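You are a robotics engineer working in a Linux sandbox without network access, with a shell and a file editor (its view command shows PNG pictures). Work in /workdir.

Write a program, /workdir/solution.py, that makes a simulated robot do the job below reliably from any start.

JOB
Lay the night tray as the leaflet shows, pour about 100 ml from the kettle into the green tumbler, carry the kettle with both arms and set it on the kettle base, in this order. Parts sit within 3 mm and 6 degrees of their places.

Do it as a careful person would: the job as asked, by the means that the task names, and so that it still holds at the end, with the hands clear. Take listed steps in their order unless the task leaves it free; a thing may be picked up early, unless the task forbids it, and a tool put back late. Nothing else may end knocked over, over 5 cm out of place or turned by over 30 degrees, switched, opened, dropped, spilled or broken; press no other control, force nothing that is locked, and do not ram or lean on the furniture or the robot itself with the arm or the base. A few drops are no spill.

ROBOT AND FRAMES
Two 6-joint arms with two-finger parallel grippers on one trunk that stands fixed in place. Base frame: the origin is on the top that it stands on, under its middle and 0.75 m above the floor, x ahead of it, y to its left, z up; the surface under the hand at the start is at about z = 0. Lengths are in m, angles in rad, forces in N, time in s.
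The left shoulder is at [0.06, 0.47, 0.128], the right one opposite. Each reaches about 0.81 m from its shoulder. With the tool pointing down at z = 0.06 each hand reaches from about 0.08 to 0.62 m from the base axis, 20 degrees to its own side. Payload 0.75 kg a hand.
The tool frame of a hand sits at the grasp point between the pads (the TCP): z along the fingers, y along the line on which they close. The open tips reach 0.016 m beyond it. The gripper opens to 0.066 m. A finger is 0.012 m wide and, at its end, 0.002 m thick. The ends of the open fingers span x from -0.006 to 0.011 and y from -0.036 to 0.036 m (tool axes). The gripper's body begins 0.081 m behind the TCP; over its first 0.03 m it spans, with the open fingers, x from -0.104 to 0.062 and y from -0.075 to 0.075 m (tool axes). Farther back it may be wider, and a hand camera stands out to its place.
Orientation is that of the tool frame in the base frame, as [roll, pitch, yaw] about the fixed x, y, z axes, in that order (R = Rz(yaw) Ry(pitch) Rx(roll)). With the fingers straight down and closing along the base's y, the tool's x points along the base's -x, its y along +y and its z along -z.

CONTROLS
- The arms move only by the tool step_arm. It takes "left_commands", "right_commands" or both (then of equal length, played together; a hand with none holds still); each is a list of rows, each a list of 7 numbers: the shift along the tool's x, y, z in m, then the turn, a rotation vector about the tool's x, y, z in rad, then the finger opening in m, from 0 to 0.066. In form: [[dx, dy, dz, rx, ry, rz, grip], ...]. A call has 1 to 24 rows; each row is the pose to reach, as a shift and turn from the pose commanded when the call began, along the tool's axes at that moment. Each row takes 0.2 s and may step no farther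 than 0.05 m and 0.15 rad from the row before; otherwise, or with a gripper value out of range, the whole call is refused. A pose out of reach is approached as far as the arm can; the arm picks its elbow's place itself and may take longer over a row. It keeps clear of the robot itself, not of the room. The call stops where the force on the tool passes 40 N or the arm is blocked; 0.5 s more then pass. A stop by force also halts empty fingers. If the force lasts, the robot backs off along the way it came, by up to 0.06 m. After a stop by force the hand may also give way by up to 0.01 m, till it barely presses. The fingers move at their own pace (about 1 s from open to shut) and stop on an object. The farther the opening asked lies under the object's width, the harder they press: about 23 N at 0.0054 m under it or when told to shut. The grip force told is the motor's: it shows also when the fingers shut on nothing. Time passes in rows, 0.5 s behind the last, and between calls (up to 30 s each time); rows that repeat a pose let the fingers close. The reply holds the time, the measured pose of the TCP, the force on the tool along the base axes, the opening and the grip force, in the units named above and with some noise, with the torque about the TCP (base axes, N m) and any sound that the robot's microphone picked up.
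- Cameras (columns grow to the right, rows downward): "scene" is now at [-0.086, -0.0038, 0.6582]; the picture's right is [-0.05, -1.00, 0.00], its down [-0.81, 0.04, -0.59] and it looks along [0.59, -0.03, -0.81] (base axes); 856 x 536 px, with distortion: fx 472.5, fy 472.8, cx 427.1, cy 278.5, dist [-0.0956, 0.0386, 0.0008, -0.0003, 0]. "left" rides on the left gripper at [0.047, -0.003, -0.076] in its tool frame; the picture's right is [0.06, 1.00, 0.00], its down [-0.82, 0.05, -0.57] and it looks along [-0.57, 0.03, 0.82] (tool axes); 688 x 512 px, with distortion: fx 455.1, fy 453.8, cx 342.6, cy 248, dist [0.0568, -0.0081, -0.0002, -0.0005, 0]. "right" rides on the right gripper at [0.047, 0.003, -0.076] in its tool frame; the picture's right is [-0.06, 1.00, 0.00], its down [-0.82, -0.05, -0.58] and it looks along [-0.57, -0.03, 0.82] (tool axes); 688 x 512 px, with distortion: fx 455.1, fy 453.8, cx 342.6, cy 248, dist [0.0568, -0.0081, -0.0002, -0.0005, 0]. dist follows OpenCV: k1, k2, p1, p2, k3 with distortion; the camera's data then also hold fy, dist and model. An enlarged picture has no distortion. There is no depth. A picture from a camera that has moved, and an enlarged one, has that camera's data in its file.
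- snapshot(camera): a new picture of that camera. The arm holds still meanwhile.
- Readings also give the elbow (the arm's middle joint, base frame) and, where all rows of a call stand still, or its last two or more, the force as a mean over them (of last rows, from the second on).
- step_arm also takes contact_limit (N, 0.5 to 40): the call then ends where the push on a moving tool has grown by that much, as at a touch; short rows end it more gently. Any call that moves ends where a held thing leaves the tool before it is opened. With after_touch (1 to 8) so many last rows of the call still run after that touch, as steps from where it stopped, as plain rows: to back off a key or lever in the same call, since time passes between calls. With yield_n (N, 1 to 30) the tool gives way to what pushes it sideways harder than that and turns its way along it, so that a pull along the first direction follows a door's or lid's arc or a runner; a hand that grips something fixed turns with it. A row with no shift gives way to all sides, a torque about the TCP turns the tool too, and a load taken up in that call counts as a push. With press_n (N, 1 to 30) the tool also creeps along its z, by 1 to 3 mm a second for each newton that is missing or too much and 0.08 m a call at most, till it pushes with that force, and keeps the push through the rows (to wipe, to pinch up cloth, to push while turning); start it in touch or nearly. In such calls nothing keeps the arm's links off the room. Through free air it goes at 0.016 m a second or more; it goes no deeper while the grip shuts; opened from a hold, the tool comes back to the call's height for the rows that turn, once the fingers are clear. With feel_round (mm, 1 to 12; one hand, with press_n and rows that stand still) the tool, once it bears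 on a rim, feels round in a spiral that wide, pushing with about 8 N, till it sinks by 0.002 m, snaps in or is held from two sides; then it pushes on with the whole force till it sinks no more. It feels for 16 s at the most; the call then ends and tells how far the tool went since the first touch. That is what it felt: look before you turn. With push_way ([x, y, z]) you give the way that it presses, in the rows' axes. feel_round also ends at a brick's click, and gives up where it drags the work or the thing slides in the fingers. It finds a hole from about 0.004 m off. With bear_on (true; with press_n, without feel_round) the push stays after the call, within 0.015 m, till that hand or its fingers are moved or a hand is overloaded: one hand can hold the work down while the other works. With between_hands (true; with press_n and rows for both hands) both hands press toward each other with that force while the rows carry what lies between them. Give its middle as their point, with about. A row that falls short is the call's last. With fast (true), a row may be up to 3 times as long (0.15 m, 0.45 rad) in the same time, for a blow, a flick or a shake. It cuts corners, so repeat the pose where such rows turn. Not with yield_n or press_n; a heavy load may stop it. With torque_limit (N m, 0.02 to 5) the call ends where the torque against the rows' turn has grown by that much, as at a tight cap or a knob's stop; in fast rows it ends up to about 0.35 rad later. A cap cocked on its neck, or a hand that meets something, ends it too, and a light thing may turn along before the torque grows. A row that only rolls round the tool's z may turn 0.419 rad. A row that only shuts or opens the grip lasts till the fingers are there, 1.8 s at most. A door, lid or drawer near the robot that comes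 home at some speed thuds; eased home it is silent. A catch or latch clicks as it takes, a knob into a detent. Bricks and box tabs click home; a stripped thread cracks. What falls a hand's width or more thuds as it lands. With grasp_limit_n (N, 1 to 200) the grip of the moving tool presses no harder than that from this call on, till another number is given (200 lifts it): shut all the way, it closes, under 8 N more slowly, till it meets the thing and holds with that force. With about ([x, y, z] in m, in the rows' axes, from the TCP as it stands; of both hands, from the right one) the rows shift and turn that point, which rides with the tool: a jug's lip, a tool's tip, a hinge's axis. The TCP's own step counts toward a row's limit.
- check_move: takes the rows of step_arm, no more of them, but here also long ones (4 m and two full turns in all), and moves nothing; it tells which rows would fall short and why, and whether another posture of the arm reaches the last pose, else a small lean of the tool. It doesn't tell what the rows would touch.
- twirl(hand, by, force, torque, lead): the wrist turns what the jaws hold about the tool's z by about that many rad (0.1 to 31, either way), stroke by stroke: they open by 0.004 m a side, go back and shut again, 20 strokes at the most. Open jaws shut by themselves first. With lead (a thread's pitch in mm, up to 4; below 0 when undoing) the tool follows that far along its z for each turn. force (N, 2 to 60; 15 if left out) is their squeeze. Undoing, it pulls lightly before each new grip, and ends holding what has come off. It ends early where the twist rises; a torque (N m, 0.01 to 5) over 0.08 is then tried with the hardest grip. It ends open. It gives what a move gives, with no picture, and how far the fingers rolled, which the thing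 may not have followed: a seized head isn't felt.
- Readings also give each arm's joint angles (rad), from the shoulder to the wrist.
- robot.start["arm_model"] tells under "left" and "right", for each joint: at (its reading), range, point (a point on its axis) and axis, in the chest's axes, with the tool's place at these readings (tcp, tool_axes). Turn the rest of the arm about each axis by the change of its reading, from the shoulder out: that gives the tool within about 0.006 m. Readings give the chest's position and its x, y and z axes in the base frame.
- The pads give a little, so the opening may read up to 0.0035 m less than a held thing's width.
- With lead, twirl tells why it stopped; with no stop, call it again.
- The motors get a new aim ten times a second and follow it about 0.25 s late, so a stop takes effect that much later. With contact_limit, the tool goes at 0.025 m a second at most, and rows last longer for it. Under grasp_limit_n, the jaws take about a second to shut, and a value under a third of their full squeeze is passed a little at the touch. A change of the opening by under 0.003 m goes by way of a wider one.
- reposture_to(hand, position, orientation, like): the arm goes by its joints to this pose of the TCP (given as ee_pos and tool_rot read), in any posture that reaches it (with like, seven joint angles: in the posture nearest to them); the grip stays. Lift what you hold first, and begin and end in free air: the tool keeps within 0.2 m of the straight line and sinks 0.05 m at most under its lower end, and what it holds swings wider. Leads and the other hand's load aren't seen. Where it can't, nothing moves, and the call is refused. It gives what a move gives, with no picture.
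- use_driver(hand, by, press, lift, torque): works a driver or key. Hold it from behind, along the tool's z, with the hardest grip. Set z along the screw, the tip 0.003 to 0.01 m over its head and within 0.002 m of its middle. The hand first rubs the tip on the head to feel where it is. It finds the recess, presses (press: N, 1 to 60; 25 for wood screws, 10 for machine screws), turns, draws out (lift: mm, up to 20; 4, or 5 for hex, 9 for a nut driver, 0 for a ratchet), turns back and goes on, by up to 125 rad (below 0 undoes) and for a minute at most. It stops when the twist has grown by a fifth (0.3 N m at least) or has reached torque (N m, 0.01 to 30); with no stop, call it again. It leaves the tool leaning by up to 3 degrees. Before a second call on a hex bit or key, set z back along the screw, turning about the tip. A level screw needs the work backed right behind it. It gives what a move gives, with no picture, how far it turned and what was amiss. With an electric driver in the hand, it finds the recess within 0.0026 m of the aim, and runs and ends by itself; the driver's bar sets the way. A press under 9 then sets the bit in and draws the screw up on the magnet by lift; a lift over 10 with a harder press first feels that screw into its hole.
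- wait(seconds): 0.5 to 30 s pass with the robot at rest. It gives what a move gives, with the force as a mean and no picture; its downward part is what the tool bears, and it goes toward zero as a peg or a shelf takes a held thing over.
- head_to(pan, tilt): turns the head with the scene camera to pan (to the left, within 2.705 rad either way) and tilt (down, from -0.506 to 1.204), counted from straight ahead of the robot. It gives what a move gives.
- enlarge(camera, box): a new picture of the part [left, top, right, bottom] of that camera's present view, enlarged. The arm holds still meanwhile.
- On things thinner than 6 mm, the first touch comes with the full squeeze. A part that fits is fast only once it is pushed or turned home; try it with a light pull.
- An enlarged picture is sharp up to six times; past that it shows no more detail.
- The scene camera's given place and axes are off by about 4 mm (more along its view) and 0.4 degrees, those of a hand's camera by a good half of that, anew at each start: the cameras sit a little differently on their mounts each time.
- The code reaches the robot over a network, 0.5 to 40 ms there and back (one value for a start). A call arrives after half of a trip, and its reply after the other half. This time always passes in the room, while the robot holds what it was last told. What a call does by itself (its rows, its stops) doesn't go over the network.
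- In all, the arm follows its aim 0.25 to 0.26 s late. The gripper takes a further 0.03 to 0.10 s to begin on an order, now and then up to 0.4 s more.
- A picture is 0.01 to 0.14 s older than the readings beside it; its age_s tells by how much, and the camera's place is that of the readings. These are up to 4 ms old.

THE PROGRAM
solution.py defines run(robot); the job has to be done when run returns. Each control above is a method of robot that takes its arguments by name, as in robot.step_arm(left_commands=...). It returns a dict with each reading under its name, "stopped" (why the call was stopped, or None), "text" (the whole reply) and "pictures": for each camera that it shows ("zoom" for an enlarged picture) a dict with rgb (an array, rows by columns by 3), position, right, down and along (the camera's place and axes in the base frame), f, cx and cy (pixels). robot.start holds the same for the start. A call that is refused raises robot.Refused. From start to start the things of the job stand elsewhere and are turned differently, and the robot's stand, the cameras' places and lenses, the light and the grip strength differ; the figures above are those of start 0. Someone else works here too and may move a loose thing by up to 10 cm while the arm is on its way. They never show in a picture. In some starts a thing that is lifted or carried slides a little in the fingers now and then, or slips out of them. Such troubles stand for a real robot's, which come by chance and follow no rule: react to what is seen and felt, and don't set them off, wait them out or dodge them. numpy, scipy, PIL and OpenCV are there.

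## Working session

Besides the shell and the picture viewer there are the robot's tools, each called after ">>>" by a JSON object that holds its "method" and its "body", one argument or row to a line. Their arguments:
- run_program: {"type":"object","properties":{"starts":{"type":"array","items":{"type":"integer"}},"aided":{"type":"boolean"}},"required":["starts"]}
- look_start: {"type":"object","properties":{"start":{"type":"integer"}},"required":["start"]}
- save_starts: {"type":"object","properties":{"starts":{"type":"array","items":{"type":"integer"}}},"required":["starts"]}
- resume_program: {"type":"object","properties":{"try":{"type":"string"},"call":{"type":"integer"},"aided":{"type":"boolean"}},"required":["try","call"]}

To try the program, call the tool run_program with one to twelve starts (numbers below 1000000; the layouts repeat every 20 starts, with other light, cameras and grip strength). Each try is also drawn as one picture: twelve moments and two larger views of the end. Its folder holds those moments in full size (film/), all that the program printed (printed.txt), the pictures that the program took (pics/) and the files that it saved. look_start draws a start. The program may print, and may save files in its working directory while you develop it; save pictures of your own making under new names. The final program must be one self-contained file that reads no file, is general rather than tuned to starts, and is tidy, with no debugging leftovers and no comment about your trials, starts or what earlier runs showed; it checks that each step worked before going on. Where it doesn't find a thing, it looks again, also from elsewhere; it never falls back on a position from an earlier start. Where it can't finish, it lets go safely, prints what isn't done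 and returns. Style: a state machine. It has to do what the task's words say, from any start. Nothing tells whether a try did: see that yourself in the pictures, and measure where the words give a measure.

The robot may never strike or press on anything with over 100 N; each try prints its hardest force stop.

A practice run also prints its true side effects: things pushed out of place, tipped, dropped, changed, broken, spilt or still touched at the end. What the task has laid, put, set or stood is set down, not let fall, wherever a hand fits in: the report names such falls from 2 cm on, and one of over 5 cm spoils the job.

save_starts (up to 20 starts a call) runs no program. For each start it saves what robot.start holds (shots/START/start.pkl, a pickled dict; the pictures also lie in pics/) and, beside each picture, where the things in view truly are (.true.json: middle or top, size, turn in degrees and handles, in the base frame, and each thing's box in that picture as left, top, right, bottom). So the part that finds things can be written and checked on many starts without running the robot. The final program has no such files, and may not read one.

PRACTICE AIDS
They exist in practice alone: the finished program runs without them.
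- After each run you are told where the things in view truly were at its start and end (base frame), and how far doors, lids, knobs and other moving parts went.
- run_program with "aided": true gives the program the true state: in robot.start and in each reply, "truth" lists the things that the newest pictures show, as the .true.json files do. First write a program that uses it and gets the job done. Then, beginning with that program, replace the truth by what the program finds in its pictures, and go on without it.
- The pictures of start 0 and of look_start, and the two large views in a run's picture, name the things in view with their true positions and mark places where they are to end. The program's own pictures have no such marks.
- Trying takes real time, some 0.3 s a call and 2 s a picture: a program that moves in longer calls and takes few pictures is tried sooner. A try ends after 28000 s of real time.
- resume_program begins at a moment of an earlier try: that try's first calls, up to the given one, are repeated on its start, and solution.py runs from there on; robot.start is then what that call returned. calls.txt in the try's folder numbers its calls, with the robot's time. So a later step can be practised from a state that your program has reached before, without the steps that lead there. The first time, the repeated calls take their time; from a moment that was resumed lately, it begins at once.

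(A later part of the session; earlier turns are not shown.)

```bash
cd /workdir; cat src/c_shapes.py src/d_vision.py
```

```text
# ---------------------------------------------------------------------------------- shapes

class Shape:
    """The edges of a body, as rows: place, way, the normals of both faces, length, and 1 for a line
    that shows wherever it is in sight or 0 for one that shows only as part of the outline."""

    def __init__(self, *rows):
        rows = np.vstack(rows)
        self.points, self.ways, self.first, self.second = (rows[:, k:k + 3] for k in (0, 3, 6, 9))
        self.lengths, self.drawn = rows[:, 12], rows[:, 13] > 0
        self.middle = (self.points.min(0) + self.points.max(0)) / 2
        self.size = norm(self.points - self.middle).max()

    def shown(self, eye):
        """Which edge points show from this place."""
        sight = unit(eye - self.points)
        first, second = dot(self.first, sight), dot(self.second, sight)
        return np.flatnonzero((first * second < 0) | (self.drawn & (np.maximum(first, second) > 0.15)))


def edge(start, end, first, second, drawn=True, spacing=3 * MM):
    count = max(1, round(norm(end - start) / spacing))
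    places = start + (np.arange(count)[:, None] + 0.5) / count * (end - start)
    return np.c_[places, np.tile(np.r_[unit(end - start), first, second, norm(end - start) / count, drawn], (count, 1))]


def moved(rows, pose):
    return np.c_[placed(pose, rows[:, :3]), turned(pose, rows[:, 3:12].reshape(-1, 3)).reshape(-1, 9), rows[:, 12:]]


def oblong(length, width, x=0, y=0, steps=1):
    """Corners (mm) of a rectangle, and the ways they move as it swells; with steps it swells round."""
    corners = np.array([(x + a * length / 2, y + b * width / 2, 0) for a, b in ((1, 1), (-1, 1), (-1, -1), (1, -1))])
    if steps == 1:
        return corners, circle(4) * math.sqrt(2)
    angle = (np.arange(4)[:, None] + np.linspace(0, 1, steps)).ravel() * math.pi / 2
    return np.repeat(corners, steps, 0), np.stack([np.cos(angle), np.sin(angle), 0 * angle], -1)


def disc(x=0, y=0):
    return np.tile([x, y, 0.0], (48, 1)), circle(48)


def skin(rings, drawn, spacing=3 * MM, is_recess=False):
    """The edges of a surface that joins rings of corner points."""
    around = np.roll(rings, -1, 1) - rings
    faces = unit(np.cross(around[:-1] + around[1:], np.diff(rings, axis=0)))
    axes = unit(np.cross(rings, around).sum(1))[:, None] + 0 * rings
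    layers = [axes[0], *faces, faces[-1]] if is_recess else [-axes[0], *faces, axes[-1]]
    rows = []
    for j, k in np.ndindex(rings.shape[:2]):
        rows.append(edge(rings[j, k], rings[j, k] + around[j, k], layers[j][k], layers[j + 1][k], drawn[j], spacing))
        if j and not is_recess:
            sides = faces[j - 1, k - 1], faces[j - 1, k]
            rows.append(edge(rings[j - 1, k], rings[j, k], *sides, dot(*sides) < 0.75, spacing))
    return np.vstack(rows)


def loft(outline, profile, spacing=3 * MM):
    """The edges of an outline that is swollen by each (swell, height, drawn) of a profile in turn.
    A profile that runs downward makes a recess."""
    corners, ways = outline
    rings = np.array([corners + swell * ways + z * Z for swell, z, _ in profile]) * MM
    return skin(rings, [drawn for _, _, drawn in profile], spacing, profile[0][1] > profile[-1][1])


def stripe(corners, normal, spacing=3 * MM):
    """A line through corners (mm) on a face."""
    return np.vstack([edge(mm(*a), mm(*b), normal, normal, True, spacing) for a, b in zip(corners, corners[1:])])


def holder_cheek(side):
    """One half of the card holder, without the edges that lie deep in the slot."""
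    section = np.array([(0, 0, 0), (12, 0, 0), (12, 29.8, 0), (3.7, 29.8, 0), (1.6, 26.8, 0), (1.6, 13, 0)])
    rows = loft((section, 0 * section), [(0, -30, 1), (0, 30, 1)])
    rows = moved(rows, spin(Z, math.pi * side) @ frame(np.zeros(3), X, Z))
    x, y, z = np.abs(rows[:, :3]).T / MM
    return rows[(y > 1.7) | (z > 26.7) | ((x > 29.9) & ((z > 13) | (z < 0.1)))]


def card_shape():
    """The card and its printed border. Its short corners count more: seen edge on, only they tell where it is."""
    slab = loft(oblong(70.3, 2), [(0, 0, 1), (0, 60, 1)])
    return Shape(slab, *5 * [slab[np.abs(slab[:, 4]) > 0.9]], *(
        stripe([(-x, side, 4), (-x, side, z), (x, side, z), (x, side, 4)], side * Y)
        for side in (-1, 1) for x, z in ((31.8, 55.8), (32.6, 56.6))))


def handle_rings(course):
    """Oval rings along a course of (x, z, thickness, width) in mm."""
    course = np.array(course) * MM
    middles = np.c_[course[:, 0], 0 * course[:, 0], course[:, 1]]
    oval = np.sign(circle(16)) * np.abs(circle(16)) ** 0.75
    return np.array([placed(frame(middle, way, Y), oval * [thickness / 2, width / 2, 0])
                     for middle, way, (thickness, width) in zip(middles, np.gradient(middles, axis=0), course[:, 2:])])


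RECESS = [(0, 15, 1), (0, 5, 1)]
TRAY_SHAPE = Shape(
    loft(oblong(226, 96, steps=5), [(12, 0, 0), (12, 15, 1)], 8 * MM),
    loft(disc(-75, 0), [(27.2, 15, 1), (27.2, 5, 1)]), loft(disc(85, 26), [(20.8, 15, 1), (20.8, 5, 1)]),
    loft(oblong(45.7, 45.7, 8, 24), RECESS, 5 * MM), loft(oblong(61.3, 25.3, 50, -35), RECESS, 5 * MM))
BOARD_SHAPE = Shape(loft(oblong(250, 130, steps=5), [(10, 0, 0), (10, 8, 1)], 8 * MM))
LEAFLET_SHAPE = Shape(stripe([(-210, -98, 0), (210, -98, 0), (210, 45, 265), (-210, 45, 265), (-210, -98, 0)],
                             unit(mm(0, -265, 143)), 10 * MM))
HOLDER_SHAPE = Shape(holder_cheek(0), holder_cheek(1))
CARD_SHAPE = card_shape()
TIN_SHAPE = Shape(loft(oblong(37, 37, steps=4), [(1.5, 0, 0), (3.2, 0.8, 0), (4, 2.5, 0), (4, 52.6, 1), (4, 59.8, 0),
                                                 (3.4, 61.2, 0), (2, 61.8, 0)]))
JAR_SHAPE = Shape(loft(disc(), [(17, 0, 0), (20, 3, 0), (20, 13.2, 1), (20, 27.4, 1), (20, 36, 1), (20, 44.3, 0),
                                (19, 45.3, 1)]))
TUMBLER_SHAPE = Shape(loft(disc(), [(25.5, 0, 0), (26, 0.5, 0), (29.3, 110, 1)]),
                      loft(disc(), [(26.6, 110, 1), (26.6, 109, 1)])[:48])

# The kettle's frame lies on the desk under its axis when it stands on its base; x points to the handle.
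KETTLE_WALL = [(78.5, 26, 0), (78.5, 26.5, 1), (78, 60, 0), (74.5, 100, 0), (66, 140, 0), (57, 175, 0), (54, 188, 0),
               (53, 189, 0)]
HANDLE_COURSE = [(60, 190, 23, 41), (82, 189.5, 23, 40), (100, 184, 24, 38), (112, 171, 24, 36), (118.3, 150, 23, 35),
                 (119.7, 127, 23, 34), (118, 100, 22, 33), (112.7, 78.5, 22, 33), (104.3, 60, 22, 32), (93, 47, 22, 31)]
SPOUT = mm(-77.5, 0, 179.5)


def kettle_shape():
    """The steel wall (not where the handle's black spine covers it), the lid, the handle and the spout."""
    wall = loft(disc(), KETTLE_WALL, 8 * MM)[48:]
    lid = loft(disc(), [(50, 189, 1), (50, 188, 0)], 8 * MM)[:48]
    return Shape(wall[(wall[:, 0] < 0.04) | (np.abs(wall[:, 2] - 0.107) > 0.078)], lid,
                 skin(handle_rings(HANDLE_COURSE), [0] * 10, 5 * MM)[16:-16],
                 stripe([(-50, -21, 181), SPOUT / MM, (-50, 21, 181)], Z))


KETTLE_SHAPE = kettle_shape()
BASE_SHAPE = Shape(loft(disc(), [(82, 0, 0), (83, 4, 0), (83, 10, 0), (79, 15, 0)], 8 * MM))
# ---------------------------------------------------------------------------------- pictures

class View:
    """A picture, the pose of its camera, and the parts of it that the robot or anything else hides."""

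    def __init__(self, picture, arm=None):
        self.rgb = np.asarray(picture["rgb"], np.float32)
        self.focal = np.array([picture["f"], picture.get("fy", picture["f"])])
        self.centre = np.array([picture["cx"], picture["cy"]])
        self.lens = np.array(picture.get("dist", np.zeros(5)), float)
        self.pose = camera_pose(picture)
        self.arm = arm
        self.slack = 0.0  # how far the camera may be from where it is thought to be
        self.hidden = self.robot = np.zeros(self.rgb.shape[:2], np.uint8)
        self.blurs = {}
        self.desk_tint = np.zeros(3)

    def project(self, points):
        local = placed(inverse(self.pose), points)
        x, y = (local[..., k] / np.maximum(local[..., 2], 0.005) for k in (0, 1))
        k1, k2, p1, p2, k3 = self.lens
        r = np.minimum(x * x + y * y, 2.0)
        swell = 1 + r * (k1 + r * (k2 + r * k3))
        return np.stack([x * swell + 2 * p1 * x * y + p2 * (r + 2 * x * x),
                         y * swell + 2 * p2 * x * y + p1 * (r + 2 * y * y)], -1) * self.focal + self.centre

    def rays(self, pixels):
        plain = ((np.asarray(pixels, float) - self.centre) / self.focal).reshape(-1, 1, 2)
        plain = cv2.undistortPoints(plain, np.eye(3), self.lens)[:, 0]
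        return turned(self.pose, np.c_[plain, np.ones(len(plain))])

    def on_level(self, pixels, z):
        rays, eye = self.rays(pixels), origin(self.pose)
        return eye + rays * (z - eye[2]) / np.minimum(rays[:, 2:], -0.01)

    def grain(self, points):
        """The width of a pixel at these points."""
        return placed(inverse(self.pose), points)[..., 2] / self.focal[0]

    def cover(self, points, margin=0.0, mask=None):
        """Marks in a mask what lies behind the convex hull of the points."""
        mask = np.zeros_like(self.robot) if mask is None else mask
        points = points[self.grain(points) * self.focal[0] > 0.008]
        if len(points) > 2:
            hull = cv2.convexHull(self.project(points).clip(-4000, 4000).astype(np.int32))
            cv2.fillConvexPoly(mask, hull, 1)
            cv2.polylines(mask, [hull], True, 1, int(np.clip(2 * margin / self.grain(points).max(), 1, 200)))
        return mask

    def hide(self, points, margin=0.002):
        self.cover(points, margin, self.hidden)

    def in_sight(self, pixels):
        u, v = np.rint(pixels).astype(int).T
        height, width = self.hidden.shape
        inside = (u > 2) & (u < width - 3) & (v > 2) & (v < height - 3)
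        return inside & (self.hidden[v.clip(0, height - 1), u.clip(0, width - 1)] == 0)

    def sample(self, pixels, blur):
        blur = round(2 * blur) / 2
        if blur not in self.blurs:
            self.blurs[blur] = cv2.GaussianBlur(self.rgb, (0, 0), blur)
        pixels = pixels.astype(np.float32)
        return cv2.remap(self.blurs[blur], pixels[..., 0], pixels[..., 1], cv2.INTER_LINEAR,
                         borderMode=cv2.BORDER_REPLICATE)

    def tints(self, pixels):
        red, green, blue = np.moveaxis(np.log(self.sample(pixels, 1.0) + 4), -1, 0)
        return np.stack([red - green, blue - green, green], -1) - self.desk_tint

    def outline(self, shape, pose):
        """The shape's edge points that face the camera: places, pixels, normals in the picture, lengths."""
        chosen = shape.shown(placed(inverse(pose), origin(self.pose)))
        points = placed(pose, shape.points[chosen])
        pixels = self.project(points)
        along = (self.project(points + 1e-4 * turned(pose, shape.ways[chosen])) - pixels) / 1e-4
        lengths = shape.lengths[chosen] * np.minimum(norm(along) * self.grain(points), 1)
        return points, pixels, unit(along[:, ::-1] * [-1, 1]), lengths

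    def steps(self, pixels, normals, reach):
        """The three clearest steps in colour across each pixel: how far off they are, and how clear (0 to 1)."""
        stride = max(0.5, reach / 16)
        offsets = np.arange(-18, 19) * stride
        across = pixels[:, None] + normals[:, None] * offsets[:, None]
        beside = (normals[:, ::-1] * [-1, 1])[:, None] * max(1.5, 2 * stride)
        colours = sum(self.sample(across + k * beside, max(0.8, 0.8 * stride)) for k in (-1, 0, 1)) / 3
        rise = norm(colours[:, 2:] - colours[:, :-2]) / (2 * math.sqrt(stride))
        before, here, after = rise[:, :-2], rise[:, 1:-1], rise[:, 2:]
        peaks = np.where((here > before) & (here >= after), here, 0)
        exact = offsets[2:-2] + 0.5 * stride * (before - after) / np.minimum(before - 2 * here + after, -1e-6)
        clear = peaks / (colours[:, 2:-2].mean(-1) + 25)
        best = np.argsort(-clear, 1)[:, :3]
        clear = np.take_along_axis(clear, best, 1)
        return np.take_along_axis(exact, best, 1), clear ** 2 / (clear ** 2 + 0.02 ** 2 + (0.3 * clear[:, :1]) ** 2)


class Match:
    """A shape's pose, fitted to its edges in one view or more.

    spread says how far (m, rad) the pose may lie from the guess, about the shape's middle and along the
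    axes. Edge points under the floor are left out. The first of the reaches is how far edges are sought."""

    def __init__(self, shape, guess, views, spread, reaches, floor=-1.0, axes=np.eye(4)):
        self.shape, self.pose, self.views, self.floor = shape, guess, views, floor
        self.state = np.zeros(6 + 3 * len(views))
        spreads = np.r_[np.broadcast_to(spread[0], 3), np.broadcast_to(spread[1], 3),
                        np.repeat([view.slack + 1e-6 for view in views], 3)]
        self.prior = np.diag(spreads ** -2.0)
        basis = np.kron(np.eye(2), axes[:3, :3])
        self.prior[:6, :6] = basis @ self.prior[:6, :6] @ basis.T
        self.quality = self.worth = self.seen = 0.0
        self.information = np.zeros((6, 6))
        for reach in reaches:
            sightings = [self.sight(k, reach) for k in range(len(views))]
            sightings = [sighting for sighting in sightings if sighting]
            if not sightings:
                break
            self.improve(*map(np.concatenate, zip(*sightings)), reach)

    def anchor_views(self):
        """Moves the cameras so that all views agree on the shape's place."""
        for view, offset in zip(self.views, self.state[6:].reshape(-1, 3)):
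            view.pose, view.slack = shift(-offset) @ view.pose, min(view.slack, 0.0004)

    def sight(self, k, reach):
        """How each edge point in view k moves with the state, and where edges lie across it (m)."""
        view, columns = self.views[k], slice(6 + 3 * k, 9 + 3 * k)
        pose = shift(self.state[columns]) @ self.pose
        outline = view.outline(self.shape, pose)
        keep = view.in_sight(outline[1]) & (outline[0][:, 2] > self.floor) & (view.grain(outline[0]) > 0)
        if keep.sum() < 8:
            return None
        points, pixels, normals, lengths = (values[keep] for values in outline)
        grain = view.grain(points)
        offsets, clear = view.steps(pixels, normals, reach / np.median(grain))
        pull = np.stack([dot(view.project(points + 1e-4 * axis) - pixels, normals) for axis in (X, Y, Z)], -1)
        pull *= grain[:, None] / 1e-4
        slopes = np.zeros((len(points), len(self.state)))
        slopes[:, :3] = slopes[:, columns] = pull
        slopes[:, 3:6] = np.cross(points - placed(pose, self.shape.middle), pull)
        return slopes, offsets * grain[:, None], clear, lengths, np.hypot(0.45 * grain, 0.0002)

    def improve(self, slopes, offsets, clear, lengths, noise, reach):
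        change = np.zeros(len(self.state))
        for width in np.geomspace(0.6 * reach, 0.2 * reach, 7):
            width = np.maximum(width, 1.5 * noise)
            votes = clear / (1 + ((offsets - (slopes @ change)[:, None]) / width[:, None]) ** 2) ** 2
            best = np.arange(len(votes)), votes.argmax(1)
            weights = votes[best] * lengths / 0.006 / np.maximum(noise, 0.3 * width) ** 2
            normal = slopes.T @ (slopes * weights[:, None])
            change = np.linalg.solve(normal + self.prior, slopes.T @ (weights * offsets[best]) - self.prior @ self.state)
        self.state += change
        self.pose = about(placed(self.pose, self.shape.middle), twist(change[:6])) @ self.pose
        self.information = normal[:6, :6]
        misses = (offsets - (slopes @ change)[:, None]) / (2.5 * noise[:, None])
        self.seen = lengths.sum()
        self.quality = (clear * np.exp(-misses ** 2)).max(1) @ lengths / self.seen


def search(view, shape, poses, reach, floor=-1.0):
    """Slides each pose at its height to where its edges fit the picture best; gives the poses, best first."""
    grain = float(view.grain(placed(poses[0], shape.middle)))
    scale = min(1.0, grain / max(0.0012, shape.size / 45))
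    small = cv2.resize(view.rgb, None, fx=scale, fy=scale, interpolation=cv2.INTER_AREA)
    small = cv2.GaussianBlur(np.log(small + 25), (0, 0), 0.7)
    du, dv = (cv2.Sobel(small, -1, *order, scale=0.125) for order in ((1, 0), (0, 1)))
    hidden = cv2.resize(view.hidden, small.shape[1::-1], interpolation=cv2.INTER_NEAREST) > 0
    whole, maps = (du ** 2 + dv ** 2).sum(-1), []
    for angle in np.arange(8) * math.pi / 8:
        part = ((du * math.cos(angle) + dv * math.sin(angle)) ** 2).sum(-1)
        clear = (part / (whole + 0.03 ** 2)) ** 2
        clear = cv2.GaussianBlur(clear, (0, 0), 1.0) - 0.5 * cv2.blur(clear, (15, 15))
        maps.append(np.where(hidden, 0.1, clear))
    span = math.ceil(reach * scale / grain)
    padded = np.pad(np.array(maps, np.float32), [(0, 0)] + 2 * [(2 * span + 1, 2 * span + 1)], constant_values=0.1)
    windows = np.lib.stride_tricks.sliding_window_view(padded, (2 * span + 1, 2 * span + 1), (1, 2))
    found = []
    for pose in poses:
        points, pixels, normals, lengths = view.outline(shape, pose)
        u, v = (np.rint((pixels + 0.5) * scale - 0.5).astype(int) + span + 1).clip(0, np.array(windows.shape[2:0:-1]) - 1).T
        lengths = lengths * (points[:, 2] > floor)
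        scores = np.tensordot(lengths / (lengths.sum() + 1e-9), windows[np.rint(heading(normals) * 8 / math.pi).astype(int) % 8, v, u], 1)
        slide = (np.array(np.unravel_index(scores.argmax(), scores.shape))[::-1] - span) / scale
        middle = placed(pose, shape.middle)
        found.append((scores.max(), shift(view.on_level(view.project(middle) + slide, middle[2])[0] - middle) @ pose))
    return [pose for _, pose in sorted(found, key=lambda pair: -pair[0])]
```

```bash
cd /workdir; cat src/e_things.py src/f_eyes.py
```

```text
# ---------------------------------------------------------------------------------- the things

RACK = shift(mm(85, 40, 8))


def yaws(last, step, first=0):
    return spin(Z, np.arange(first, last, step) * DEG)


def combined(first, second):
    return (np.array(first)[:, None] @ np.array(second)[None]).reshape(-1, 4, 4)


def grasp(height, pitch, yaw):
    """A tool pose in a part's frame: from above, closing along y, and pitched about that line."""
    return spin(Z, yaw * DEG) @ frame(mm(0, 0, height), -Z, Y) @ spin(Y, pitch * DEG)


class Thing:
    """Something to be found; its stances are the ways it may be turned.

    Its coats are (lowest height in mm, tint, spread), from the bottom up. A tint is log(red / green),
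    log(blue / green) and log(green), counted from the desk's."""

    looseness = ([0.006, 0.006, 0.001], [0.002, 0.002, 0.06])  # how far a fit may move and turn it

    def __init__(self, name, shape, solids, coats, stances, is_flat=False):
        self.name, self.shape, self.body, self.stances, self.is_flat = name, shape, solids, stances, is_flat
        self.coat_heights, self.tints, self.spreads = map(np.array, zip(*coats))
        self.points = np.vstack([solid.points(0.02) for solid in solids])
        self.pose = None

    def solids(self):
        return [] if self.pose is None else [solid.at(self.pose) for solid in self.body]

    def middle(self):
        return placed(self.pose, self.shape.middle)

    def likeness(self, tints, coat):
        return np.exp(-0.5 * norm((tints - self.tints[coat]) / self.spreads[coat]) ** 2)

    def resting(self, spot, stances):
        """Poses on the desk with the middle over a spot."""
        return shift((spot - placed(stances, self.shape.middle)) * [1, 1, 0]) @ stances


class Part(Thing):
    """A thing that belongs on the tray.

    place: its pose on the tray; turns: the turns that leave it the same; grasps: (cost, tool pose);
    depth: how deep it sits in its recess; tip: the rotation vector that lowers one corner into it."""

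    looseness = ([0.004, 0.004, 0.0005], 0.05)

    def __init__(self, name, shape, solid, coats, stances, place, turns, grasps, depth, tip):
        super().__init__(name, shape, [solid], coats, stances)
        self.place, self.turns, self.tip = shift(mm(*place)), turns, np.array(tip) * DEG
        self.depth = depth * MM
        self.grasp_costs, self.grasps = map(np.array, zip(*grasps))
        self.is_round, self.can_stand = solid.is_round, solid.high[1] > 0.005

    def resting(self, spot, stances):
        """Poses with the middle over a spot and the lowest point at the spot's height."""
        poses = super().resting(spot, stances)
        poses[:, 2, 3] += spot[2] - placed(poses, self.shape.points)[..., 2].min(1)
        return poses

    def width(self, grasp):
        """What the fingers close on."""
        return norm(2 * self.body[0].high[:2] * grasp[..., :2, 1])

    def opening(self, grasp):
        return np.minimum(self.width(grasp) + 0.017, OPEN)

    def way_in(self, seat):
        """Poses that lead into a recess: tipped above it, one corner dipped in, that corner against the
        walls, upright, and pressed home."""
        toward = unit(np.cross(self.tip, Z))
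        if not self.is_round:
            toward = np.sign(toward)
        tipped = about(toward * self.body[0].high, spin(self.tip))
        steps = ((-2.5, self.depth / MM + 8, tipped), (-2.5, self.depth / MM - 3.7, tipped),
                 (2, self.depth / MM - 3.7, tipped), (1.6, 4, np.eye(4)), (0.6, -2.5, np.eye(4)))
        return [seat @ shift((aside * toward + rise * Z) * MM) @ pose for aside, rise, pose in steps]


def is_near(pose, other, distance=0.0027, angle=5.5 * DEG):
    way = untwist(inverse(other) @ pose)
    return (norm(way[..., :3]) < distance) & (norm(way[..., 3:]) < angle)


def pitched(height, pitches, cost=0.0, yaw=0):
    """Grasps at one height, pitched either way."""
    return [(cost, grasp(height, pitch, yaw)) for pitch in sorted({*pitches, *-np.array(pitches)})]


def make_things():
    """The leaflet, the board, the tray, the kettle, and the parts in the leaflet's order."""
    level = [np.eye(4)]
    leaning = level + [spin(way, angle * DEG) for angle, count in ((11, 6), (22, 10)) for way in circle(count)]
    fallen, inverted = [spin(Y, math.pi / 2)], [spin(Y, math.pi)]
    round_stances = np.concatenate([leaning, combined(yaws(360, 15), fallen), inverted])
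    tin_stances = np.concatenate([combined(leaning + inverted, yaws(90, 10)), combined(yaws(360, 10), fallen)])
    rocked = level + [spin(axis, sign * angle * DEG) for axis, angle in ((X, 18), (Y, 11)) for sign in (-1, 1)]
    holder_stances = np.concatenate([combined(yaws(180, 9), rocked + inverted),
                                     combined(yaws(360, 10), [spin(X, math.pi / 2)] + fallen)])
    steep, flat = range(0, 61, 10), range(45, 151, 15)
    leaves = [block(420, 60, 0, 301, y=30).at(shift(mm(0, -98, 0)) @ spin(X, -28.4 * DEG)), block(420, 76, 0, 240, y=58)]
    kettle_solids = [drum(84, 0, 85), drum(76, 85, 130), drum(68, 130, 170), drum(58, 170, 201),
                     block(30, 30, 150, 185, x=-63), block(75, 40, 165, 205, x=85), block(30, 36, 30, 180, x=118)]
    honey = (0.3, -0.7, -0.25), (0.11, 0.3, 0.45)
    return [
        Thing("leaflet", LEAFLET_SHAPE, leaves, [(0, (-0.11, 0.22, 0.85), (0.06, 0.08, 0.3))], yaws(-50, 4, -130)),
        Thing("board", BOARD_SHAPE, [block(270, 150, 0, 8), block(84, 18, 0, 22, 85, 40)],
              [(0, (-0.38, 0.41, 0.4), (0.08, 0.08, 0.4))], yaws(0, 4, -180), True),
        Thing("tray", TRAY_SHAPE, [block(250, 120, 0, 15)], [(0, (0.07, -0.2, 0.67), (0.06, 0.09, 0.3))],
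              yaws(360, 4), True),
        Thing("kettle", KETTLE_SHAPE, kettle_solids, [(0, (-0.03, 0.0, -1.2), (0.12, 0.25, 0.6))], yaws(360, 10)),
        Part("card holder", HOLDER_SHAPE, block(60, 24, 0, 30), [(0, (0.33, -0.1, -0.35), (0.11, 0.18, 0.6))],
             holder_stances, (50, -35, 5), yaws(360, 180),
             pitched(30, steep[:5]) + pitched(20, flat, 0.3) + pitched(17, flat, 1.0, 90), 10, (-9, 4, 0)),
        Part("card", CARD_SHAPE, block(70, 2, 0, 60), [(0, (-0.15, 0.27, 0.45), (0.05, 0.07, 0.35))],
             yaws(-30, 5, -150), (50, -35, 18.6), yaws(360, 360),
             [pair for yaw in (0, 180) for pair in pitched(46, steep[:4], 0.8, yaw) + pitched(46, (40, 50, 60, 70), 0.0, yaw)],
             16.4, (0, 0, 0)),
        Part("tin", TIN_SHAPE, block(45, 45, 0, 62),
             [(0, (0.02, -0.75, 0.2), (0.07, 0.22, 0.5)), (52, (-0.12, 0.24, 0.85), (0.06, 0.12, 0.45))],
             tin_stances, (8, 24, 5), yaws(360, 90),
             pitched(46, steep) + pitched(34, flat, 0.2) + pitched(17, flat[1:6], 1.0), 10, (-5, 5, 0)),
        Part("honey jar", JAR_SHAPE, drum(20, 0, 45), [(0, *honey), (36, (0.04, -0.45, 0.6), (0.07, 0.16, 0.5))],
             round_stances, (85, 26, 5), yaws(360, 15),
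             pitched(34, steep) + pitched(25, flat, 0.3) + pitched(14, flat[2:5], 1.0), 10, (0, 8, 0)),
        Part("tumbler", TUMBLER_SHAPE, drum(28.5, 0, 110), [(0, (-0.4, -0.12, -0.05), (0.13, 0.17, 0.5))],
             round_stances, (-75, 0, 5), yaws(360, 15),
             pitched(88, steep[:5]) + pitched(62, flat, 0.3) + pitched(28, flat[3:], 0.6), 10, (0, 7, 0))]

# ---------------------------------------------------------------------------------- looking

GOOD_FIT, SURE_FIT, SURE_WORTH = 0.4, 0.65, 0.31
DESK = np.array([(x, y, 0.0) for x in np.arange(0.0, 0.63, 0.008) for y in np.arange(-0.5, 0.38, 0.008)])


class Eyes:
    """Takes pictures, and finds things in them."""

    def __init__(self, rig, things):
        self.rig, self.things = rig, things
        self.scene_error = np.eye(4)

    def look(self, arm=None, box=None):
        """A view from the head or from an arm's hand, or an enlarged part of it."""
        robot, camera = self.rig.robot, arm.side if arm else "scene"
        reply = robot.enlarge(camera=camera, box=box) if box else robot.snapshot(camera=camera)
        view = View(reply["pictures"]["zoom" if box else camera], arm)
        if arm:
            arm.refine(view.pose @ inverse(arm.mount))
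            view.pose = arm.camera(arm.q)
        else:
            view.pose = view.pose @ self.scene_error
        for other in self.rig.arms:
            for points in other.hulls()[:2 if other is arm else None]:
                view.hide(points, 0.002 if other is arm else 0.004)
        return view

    def overview(self, arm=None):
        """A view that knows the desk's tint."""
        view = self.look(arm)
        pixels = view.project(DESK[(np.abs(DESK[:, :2] - [0.32, 0]) < [0.22, 0.4]).all(1)])
        view.desk_tint = np.median(view.tints(pixels[None, view.in_sight(pixels)])[0], 0)
        return view

    def zoom(self, view, middle, radius):
        size = np.array(view.hidden.shape[::-1])
        half = size * np.clip(radius / view.grain(middle) / size[1], 1 / 12, 1 / 2)
        centre = np.clip(view.project(middle), half, size - half)
        enlarged = self.look(view.arm, np.rint(np.r_[centre - half, centre + half]).astype(int).tolist())
        enlarged.desk_tint = view.desk_tint
        return enlarged

    def others(self, thing):
        return [solid for other in self.things if other is not thing for solid in other.solids()]

    def clear_view(self, views, thing, pose):
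        """Hides what stands before a thing at this pose; gives the height up to which it is sunk in something."""
        middle, others = placed(pose, thing.shape.middle), self.others(thing)
        for view in views:
            view.hidden, eye = view.robot.copy(), origin(view.pose)
            for solid in others:
                corners = solid.points()
                if corners[:, 2].max() > 0.025 and (thing.is_flat or norm(corners.mean(0) - eye) < norm(middle - eye)):
                    view.hide(corners)
        foot = origin(pose) + 0.006 * Z
        return max([-1.0] + [solid.points()[:, 2].max() + 0.001 for solid in others if solid.distance(foot) < 0])

    def match(self, thing, guess, views, spread, reaches=(0.004, 0.003, 0.002, 0.001), axes=np.eye(4)):
        found = Match(thing.shape, guess, views, spread, reaches, self.clear_view(views, thing, guess), axes)
        found.quality *= min(1.0, found.seen / (2.5 * thing.shape.size))
        return found

    def match_near(self, thing, view, spot, reach, tries=8):
        """The best fit of a thing that rests within reach of a spot."""
        poses = thing.resting(spot * [1, 1, 0] + 0.004 * Z, thing.stances)
        guesses = search(view, thing.shape, poses, reach, self.clear_view([view], thing, poses[0]))
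        return self.best_of(thing, view, guesses[:tries])

    def best_of(self, thing, view, guesses):
        """The best fit from any of the guesses, judged by edges and colours."""
        fits = []
        for guess in guesses:
            if isinstance(thing, Part):
                found = self.match(thing, guess, [view], ([0.005, 0.005, 0.002], 0.12))
                found.pose = self.come_to_rest(thing, found.pose, view)
            else:
                found = self.match(thing, guess, [view], thing.looseness, (0.012, 0.006, 0.003, 0.0015))
            found.worth = found.quality * (0.3 + self.colour_fit(thing, view, found.pose))
            fits.append(found)
        return max(fits, key=lambda found: found.worth)

    def measure(self, thing, view, spot):
        """Like match_near, and tries whether a part rather leans a little."""
        found = self.match_near(thing, view, spot, 0.025)
        if isinstance(thing, Part) and found.quality > 0.7 * GOOD_FIT:
            nudges = about(thing.shape.middle, spin([0 * X, X, -X, Y, -Y], 9 * DEG))
            found = self.best_of(thing, view, found.pose @ nudges)
        return found

    @staticmethod
    def colour_fit(thing, view, pose):
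        """How well the colours at a pose suit a thing (0 to 1)."""
        outside = thing.points + 0.005 * unit(placed(inverse(pose), origin(view.pose)) - thing.points)
        points = thing.points[clearance(outside[:, None], thing.body) > 0.001]
        pixels = view.project(placed(pose, 0.88 * points + 0.12 * thing.shape.middle))
        coats = np.searchsorted(thing.coat_heights[1:] * MM, points[:, 2])
        seen = view.in_sight(pixels)
        return thing.likeness(view.tints(pixels[None])[0], coats) @ seen / (seen.sum() + 1)

    def come_to_rest(self, part, pose, view):
        """One view leaves the distance open: slides a part along the line of sight until something bears it."""
        ray = placed(pose, part.shape.middle) - origin(view.pose)
        rises = np.arange(20) * MM - placed(pose, part.shape.points)[:, 2].min()
        poses = shift(np.outer(rises / ray[2], ray)) @ pose
        floors = [thing.solids()[0] for thing in self.things if thing.is_flat and thing.pose is not None]
        first = (clearance(placed(poses, part.shape.points), floors) > -0.002).argmax()
        return poses[first + 2 * (first > 0)]

    def confirm(self, thing, view):
        """The fit of a thing that still is where it was last seen, else None."""
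        if thing.pose is None:
            return None
        found = self.match(thing, thing.pose, [view], thing.looseness, (0.004, 0.002, 0.001))
        return found if found.quality > GOOD_FIT and is_near(found.pose, thing.pose, 0.005, 7 * DEG) else None

    def match_seated(self, part, seat, view):
        """The fit of a part that sits in its recess; a card may have slid along its slot."""
        if part.can_stand:
            return self.match(part, seat, [view], (0.0005, 0.012), (0.002, 0.001))
        guesses = [seat @ shift(mm(x, 0, 0)) @ spin(X, angle * DEG) for x in range(-15, 16, 3) for angle in (-4, -2, 0, 2, 4)]
        spread = [0.002, 0.0005, 0.0005], [0.015, 0.02, 0.005]
        return max((self.match(part, guess, [view], spread, (0.002, 0.001), seat) for guess in guesses),
                   key=lambda found: found.quality)

    def likely_spots(self, thing, view, coat, count=6):
        """The free spots on the desk over which one of a thing's colours shows most."""
        height, width = view.robot.shape
        alike = thing.likeness(view.tints(np.dstack(np.meshgrid(range(width), range(height)))), coat) * (view.robot == 0)
        eye, spots = origin(view.pose), DESK + thing.shape.middle[2] * Z
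        alike = cv2.GaussianBlur(alike, (0, 0), 0.3 * thing.shape.size * view.focal[0] / eye[2])
        pixels = view.project(spots)
        u, v = np.rint(pixels).astype(int).clip(0, [width - 1, height - 1]).T
        view.hidden = view.robot
        sight_lines = spots[:, None] + unit(eye - spots)[:, None] * np.arange(0, 0.25, 0.04)[:, None]
        scores = alike[v, u] * view.in_sight(pixels) * (clearance(sight_lines, self.others(thing) + TRUNK[2:]) > 0)
        scores[clearance(DESK[:, None] + 0.012 * Z, self.others(thing)) < 0.002] *= 0.3
        found = []
        while len(found) < count and scores.max() > 0.02:
            found.append(DESK[scores.argmax()])
            scores[norm(DESK - found[-1]) < thing.shape.size] = 0
        return found

    def candidates(self, thing, view):
        """Places where the view seems to show a thing, the likeliest first."""
        spots = [spot for coat in range(len(thing.tints)) for spot in self.likely_spots(thing, view, coat)]
        fits = [self.match_near(thing, view, spot, 0.7 * thing.shape.size, 4) for spot in spots]
        middles = []
        for found in sorted(fits, key=lambda found: -found.worth):
            middle = placed(found.pose, thing.shape.middle)
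            if all(norm(middle - other) > 0.02 for other in middles):
                middles.append(middle)
        return middles[:3]

    def find(self, thing, view):
        """Measures a thing in enlarged pictures: first where it was, then wherever the view seems to show it."""
        radius, best = thing.shape.size + 0.025, None
        if thing.pose is not None:
            best = self.confirm(thing, self.zoom(view, thing.middle(), radius))
        if not best:
            thing.pose, fits = None, []
            for middle in self.candidates(thing, view):
                fits.append(self.measure(thing, self.zoom(view, middle, radius), middle))
                if fits[-1].worth > SURE_WORTH:
                    break
            best = max((found for found in fits if found.quality > GOOD_FIT), key=lambda found: found.worth, default=None)
        if best:
            thing.pose = best.pose
        return best

    def level_head(self, tray, view):
        """Corrects the head's camera so that the tray lies flat on the desk."""
        view = self.zoom(view, tray.middle(), tray.shape.size + 0.025)
        seen = self.match(tray, tray.pose, [view], (0.01, 0.02), (0.005, 0.003, 0.0015, 0.001)).pose
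        tray.pose = shift(-seen[2, 3] * Z) @ levelled(seen)
        self.scene_error = self.scene_error @ inverse(view.pose) @ tray.pose @ inverse(seen) @ view.pose

    def match_from_afar(self, tray, view):
        """The fit of the tray in the picture of a hand that may be centimetres from where it is read."""
        guesses = about(tray.middle(), yaws(7, 3, -6)) @ tray.pose
        guesses = [tray.pose] + search(view, tray.shape, guesses, 0.05, self.clear_view([view], tray, tray.pose))[:3]
        fits = [self.match(tray, guess, [view], (0.02, 0.06), (0.016, 0.01, 0.006, 0.003, 0.002, 0.001)) for guess in guesses]
        return max(fits, key=lambda found: found.quality)

    def match_before_hand(self, part, view, head):
        """The fit of a part that the hand is about to take; the head could not well tell how far off it is."""
        guesses = list(shift(np.outer(mm(0, 7, -7, 14), unit(part.middle() - origin(head.pose)))) @ part.pose)
        guesses += search(view, part.shape, [part.pose], 0.012, self.clear_view([view], part, part.pose))
        fits = [self.match(part, guess, [view], ([0.004, 0.004, 0.002], 0.06), (0.005, 0.003, 0.002, 0.001)) for guess in guesses]
        return max(fits, key=lambda found: found.quality - 5 * norm(origin(found.pose) - origin(part.pose)))

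    def match_held(self, part, arm, views):
        """The fit of a part between the fingers, where it may have slid down or swung."""
        tool, spread, swings = arm.tool(), ([0.004, 0.001, 0.004], [0.015, 0.08, 0.015]), (0, -8, 8, -17, 17, -28, 28, -42, 42)
        if not part.can_stand:  # the fingers hide most of a card from the head
            views, spread, swings = views[:1], ([0.003, 0.0005, 0.003], [0.005, 0.04, 0.005]), swings[:1]
        found = self.match(part, part.pose, views, spread, axes=tool)
        if found.quality < SURE_FIT + 0.05:
            guesses = [shift(mm(0, 0, -drop)) @ about(origin(tool), spin(tool[:3, 1], angle * DEG)) @ part.pose
                       for angle in swings for drop in (0, 5, 10, 15, 21, -5)]
            guesses.sort(key=lambda guess: -self.match(part, guess, views, spread, (0.004,), tool).quality)
            other = max((self.match(part, guess, views, spread, axes=tool) for guess in guesses[:6]),
                        key=lambda other: other.quality)
            if other.quality > found.quality + 0.06 and other.seen > 0.7 * found.seen:
                found = other
        return found
```

```bash
cd /workdir; cat src/g_planner.py src/h_calibration.py
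```

```text
# ---------------------------------------------------------------------------------- planning

BACK_OFF, LIFT = 0.055, 0.04
STAGE_COST, EASY = 1.5, 3.0
ROLLS = np.array([0, -12, 12, -24, 24]) * DEG  # a part that is pinched this much askew rights itself
# The sides and the back of the desk hold the room's own things; hands and arms keep out of there.
CLUTTER = [Solid(mm(150, -900, 0), mm(700, -360, 81)), Solid(mm(450, -900, 0), mm(700, -570, 215)),
           Solid(mm(310, 250, 0), mm(700, 900, 102)), Solid(mm(310, 350, 0), mm(700, 900, 210)),
           Solid(mm(620, -900, 0), mm(900, 900, 900))]
FREE_DESK = np.array([(x, y, 0) for x in np.arange(0.1, 0.41, 0.025) for y in np.arange(-0.28, 0.21, 0.025)])
DETOURS = np.array([(aside, inward, up) for up in (0, 0.03, 0.07, 0.12, 0.19, 0.28)
                    for aside, inward in ((0, 0), (0, 0.06), (0, 0.13), (0.07, 0.02), (-0.07, 0.02))][1:])

Move = collections.namedtuple("Move", "cost arm start grasp roll goal is_final")


def hand_down(arm, x, side, z, pitch=0):
    return arm.solve(frame(np.array([x, -side * arm.sign, z]), -Z, Y) @ spin(Y, pitch * DEG))[0]


def parked(arm):
    return hand_down(arm, 0.22, 0.38, 0.33)


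class Planner:
    """Chooses grasps and ways that keep clear of all that is known to be there."""

    def __init__(self, rig, things):
        self.rig, self.things = rig, things

    def obstacles(self, arm=None, leave_out=()):
        solids = [solid for thing in self.things if thing not in leave_out for solid in thing.solids()]
        return solids + TRUNK + [solid for other in self.rig.arms if arm and other is not arm for solid in other.solids()]

    def route(self, arm, goal, held=None):
        """Postures that lead to a goal by the joints: straight if that is free, else by way of others."""
        tips = finger_points(arm.width)
        if held:
            tips = np.vstack([tips, placed(inverse(arm.tool()) @ held.pose, held.points)])
        solids = self.obstacles(arm, [held]) + CLUTTER[-1:]
        nodes = [arm.aim, goal, parked(arm)]
        for tool in arm.tool(np.array(nodes[:2])):
            inward = frame(np.zeros(3), Z, (origin(arm.shoulder) - origin(tool)) * [1, 1, 0])
            q, room = arm.solve(shift(turned(inward, DETOURS)) @ tool)
            nodes += list(q[room > 0])
        nodes = np.array(nodes)
        tcps, gaps = origin(arm.tool(nodes)), arm.gaps(nodes, tips, solids, CLUTTER)
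        lengths = np.abs(nodes[:, None] - nodes).max(-1) + 3 * norm(tcps[:, None] - tcps) + 0.15

        @functools.cache
        def least_gap(a, b):
            share = np.linspace(0, 1, 2 + int(lengths[a, b] / 0.06))[:, None]
            return arm.gaps(nodes[a] + share * (nodes[b] - nodes[a]), tips, solids, CLUTTER).min()

        for margin in (0.025, 0.012, 0.005) if held else (0.045, 0.025, 0.012, 0.005):
            needs = np.minimum(margin, np.r_[gaps[:2] - 0.003, np.full(len(nodes) - 2, margin)])
            open_legs = lengths * np.outer(gaps > needs, gaps > needs)
            for _ in range(250):
                onward = dijkstra(open_legs, indices=1, return_predecessors=True)[1]
                if onward[0] < 0:
                    break
                way = [0]
                while way[-1] != 1:
                    way.append(onward[way[-1]])
                legs = sorted(zip(way, way[1:]), key=lambda leg: gaps[list(leg)].min())
                closed = next(((a, b) for a, b in legs if least_gap(a, b) < min(needs[a], needs[b])), None)
                if not closed:
                    return nodes[way[1:]]
                open_legs[closed] = open_legs[closed[::-1]] = 0
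        raise Trouble(f"no free way for the {arm.side} arm")

    @staticmethod
    def costs(arm, part, poses, grasps, solids, rolls=(0.0,)):
        """How awkward it is to take or leave a part with each grasp, as [pose or roll, turn, grasp]."""
        tools = np.array(poses)[:, None, None] @ part.turns[:, None] @ grasps @ spin(X, rolls)[:, None, None]
        costs = np.full(tools.shape[:3], np.inf)
        chosen = (tools[..., 2, 2] < -0.2) & (np.abs(tools[..., 2, 1]) < (0.45 if len(poses) == 1 else 0.1))
        tools = tools[chosen]
        q, room = arm.solve(np.array([tools, tools @ shift(-0.4 * BACK_OFF * Z), tools @ shift(-BACK_OFF * Z),
                                      shift(LIFT * Z) @ tools]))
        room = np.minimum(room.min(0), 0.6 - np.abs(q - q[0]).max((0, 2)))
        chosen[chosen], tools, q, room = room > 0, tools[room > 0], q[:, room > 0], room[room > 0]
        if len(tools):
            tips = np.array([finger_points(opening) for opening in part.opening(grasps)])[chosen.nonzero()[2]]
            gaps = arm.gaps(q, tips, solids, CLUTTER).min(0)
            cost = (0.06 / (room + 0.05) + 0.004 / gaps + 2.5 * (1 + tools[:, 2, 2]) + 4 * tools[:, 2, 1] ** 2
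                    + 0.03 * q[0, :, 5] ** 2 + 0.4 * (clearance(placed(tools, tips), CLUTTER) < 0))
            costs[chosen] = np.where(gaps > 0.0015, cost, np.inf)
        return costs

    @staticmethod
    def stages(part, solids):
        """Poses on free spots of the desk where a part can be left and taken anew."""
        gaps = np.minimum(clearance(FREE_DESK[:, None] + 0.004 * Z, solids + CLUTTER) - part.shape.size, 0.05)
        spots = []
        while len(spots) < 8 and gaps.max() > 0.012:
            spots.append(FREE_DESK[(gaps - 0.1 * norm(FREE_DESK - [0.25, 0, 0])).argmax()])
            gaps[norm(FREE_DESK - spots[-1]) < 0.08] = -1
        stances = yaws(360 / len(part.turns), 30)
        if lean(part.pose) > 45 * DEG:
            stances = np.concatenate([stances, combined(yaws(360, 45), [spin(X, math.pi / 2)])])
        return [pose for spot in spots for pose in part.resting(spot, stances)]

    def next_move(self, part, seat, others):
        """The part and its next move; or, if others hem it in, one of them and its move out of the way."""
        move = self.move(part, seat)
        crowds = (crowd for count in (1, 2, 3) for crowd in itertools.combinations(others, count))
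        for crowd in () if move else crowds:
            if self.move(part, seat, leave_out=crowd):
                moves = [(other, self.move(other, None)) for other in crowd]
                if any(move for _, move in moves):
                    return min((pair for pair in moves if pair[1]), key=lambda pair: pair[1].cost)
        return part, move

    def move(self, part, seat, held=None, leave_out=()):
        """The next move toward a part's seat (with no seat: out of the way), or None.

        held is (arm, grasp) once the part is in a hand."""
        solids = {arm: self.obstacles(arm, [part, *leave_out]) for arm in self.rig.arms}
        seats = [] if seat is None else [seat]
        move = self.best_move(part, seats, [], held, solids)
        if (not move or move.cost > EASY) and part.can_stand:
            move = self.best_move(part, seats, self.stages(part, self.obstacles(None, [part])), held, solids)
        return move

    def best_move(self, part, seats, stages, held, solids):
        goals, best = seats + stages, None
        if not goals:
            return None
        tables = {arm: self.costs(arm, part, goals, part.grasps, solids[arm]) for arm in self.rig.arms}
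        table = np.hstack([costs.min(1) + part.grasp_costs / 2 for costs in tables.values()])
        to_come = np.r_[np.zeros(len(seats)), np.full(len(stages), np.inf if seats else 0.0)]
        for _ in range(2):
            to_come = np.minimum(to_come, STAGE_COST + (table + (table + to_come[:, None]).min(0)).min(1))
        for arm in held[:1] if held else self.rig.arms:
            if held:
                grasps, taking, to_come = held[1][None], np.zeros((1, 1, 1)), np.minimum(to_come, 50)
                leaving = self.costs(arm, part, goals, grasps, solids[arm])
            else:
                grasps, leaving, rolls = part.grasps, tables[arm], ROLLS if part.can_stand else ROLLS[:1]
                taking = self.costs(arm, part, [part.pose], grasps, solids[arm], rolls)
                taking += part.grasp_costs + 14 * rolls[:, None, None] ** 2
            total = taking.min((0, 1)) + leaving + to_come[:, None, None]
            goal, turn, chosen = np.unravel_index(total.argmin(), total.shape)
            roll, first_turn = np.unravel_index(taking[..., chosen].argmin(), taking.shape[:2])
            if total.min() < (best.cost if best else np.inf):
                best = Move(total.min(), arm, part.pose @ part.turns[first_turn], grasps[chosen], spin(X, ROLLS[roll]),
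                            goals[goal] @ part.turns[turn], goal < len(seats))
        return best

# ---------------------------------------------------------------------------------- calibrating

ERROR_SPREADS = np.r_[np.full(6, 0.03), np.full(3, 0.007), np.full(3, 0.008), 0.002, 0.002, 0.004, np.full(3, 0.004)]
SIGHT_NOISE = np.r_[np.full(3, 0.0003), np.full(3, 0.0015)]


def camera_slopes(arm, q, point):
    """How a point that rides with the hand's camera shifts and turns with each of the arm's errors."""
    back = inverse(arm.camera(q))
    motions = [about(-point, arm.camera(q, arm.errors + 1e-5 * nudge) @ back) for nudge in np.eye(18)]
    return np.stack([untwist(motion) / 1e-5 for motion in motions], -1)


def viewpoints(arm, planner, point, count=6):
    """Postures from which pictures of a point tell the most about an arm's errors."""
    random = np.random.default_rng(0)
    ways = unit(random.normal(0, 0.55, (2500, 3)) * [1, 1, 0] - Z)
    cameras = frame(point - ways * random.uniform(0.2, 0.36, (2500, 1)), ways, random.normal(size=(2500, 3)) * [1, 1, 0])
    q, room = arm.solve(cameras @ spin(X, -0.2) @ inverse(arm.mount))
    q = q[(room > 0.12) & (arm.tool(q)[:, 2, 2] < -0.4)][:400]
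    solids = planner.obstacles(arm) + CLUTTER
    sight_lines = point + (origin(arm.camera(q)) - point)[:, None] * np.linspace(0.2, 1, 12)[:, None]
    q = q[(arm.gaps(q, finger_points(OPEN), solids) > 0.06) & (clearance(sight_lines, solids) > 0.015)]
    if len(q) < count:
        raise Trouble(f"the {arm.side} hand cannot get a view of the tray")
    slopes = camera_slopes(arm, q, point) / SIGHT_NOISE[:, None]
    gains, known, chosen = np.swapaxes(slopes, 1, 2) @ slopes, np.diag(ERROR_SPREADS ** -2.0), [arm.aim]
    for _ in range(count):
        best = (np.linalg.slogdet(known + gains)[1] - 0.15 * np.abs(q - chosen[-1]).max(1)).argmax()
        known = known + gains[best]
        chosen.append(q[best])
    return chosen[1:]


def fit_errors(arm, sightings, point):
    """Sets an arm's errors from sightings: (joint readings, true pose of the camera, information).

    Gives the largest miss that is left."""
    q, cameras, information = map(np.array, zip(*sightings))
    weights = np.linalg.inv(np.linalg.inv(information + np.eye(6)) + np.diag(SIGHT_NOISE ** 2))
    prior = np.diag(ERROR_SPREADS ** -2.0)
    for _ in range(5):
        slopes, misses = camera_slopes(arm, q, point), untwist(about(-point, cameras @ inverse(arm.camera(q))))
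        weighted = np.swapaxes(slopes, 1, 2) @ weights
        arm.errors = arm.errors + np.linalg.solve(
            (weighted @ slopes).sum(0) + prior, (weighted @ misses[..., None]).sum(0)[:, 0] - prior @ arm.errors)
    return norm(misses[:, :3]).max()
```

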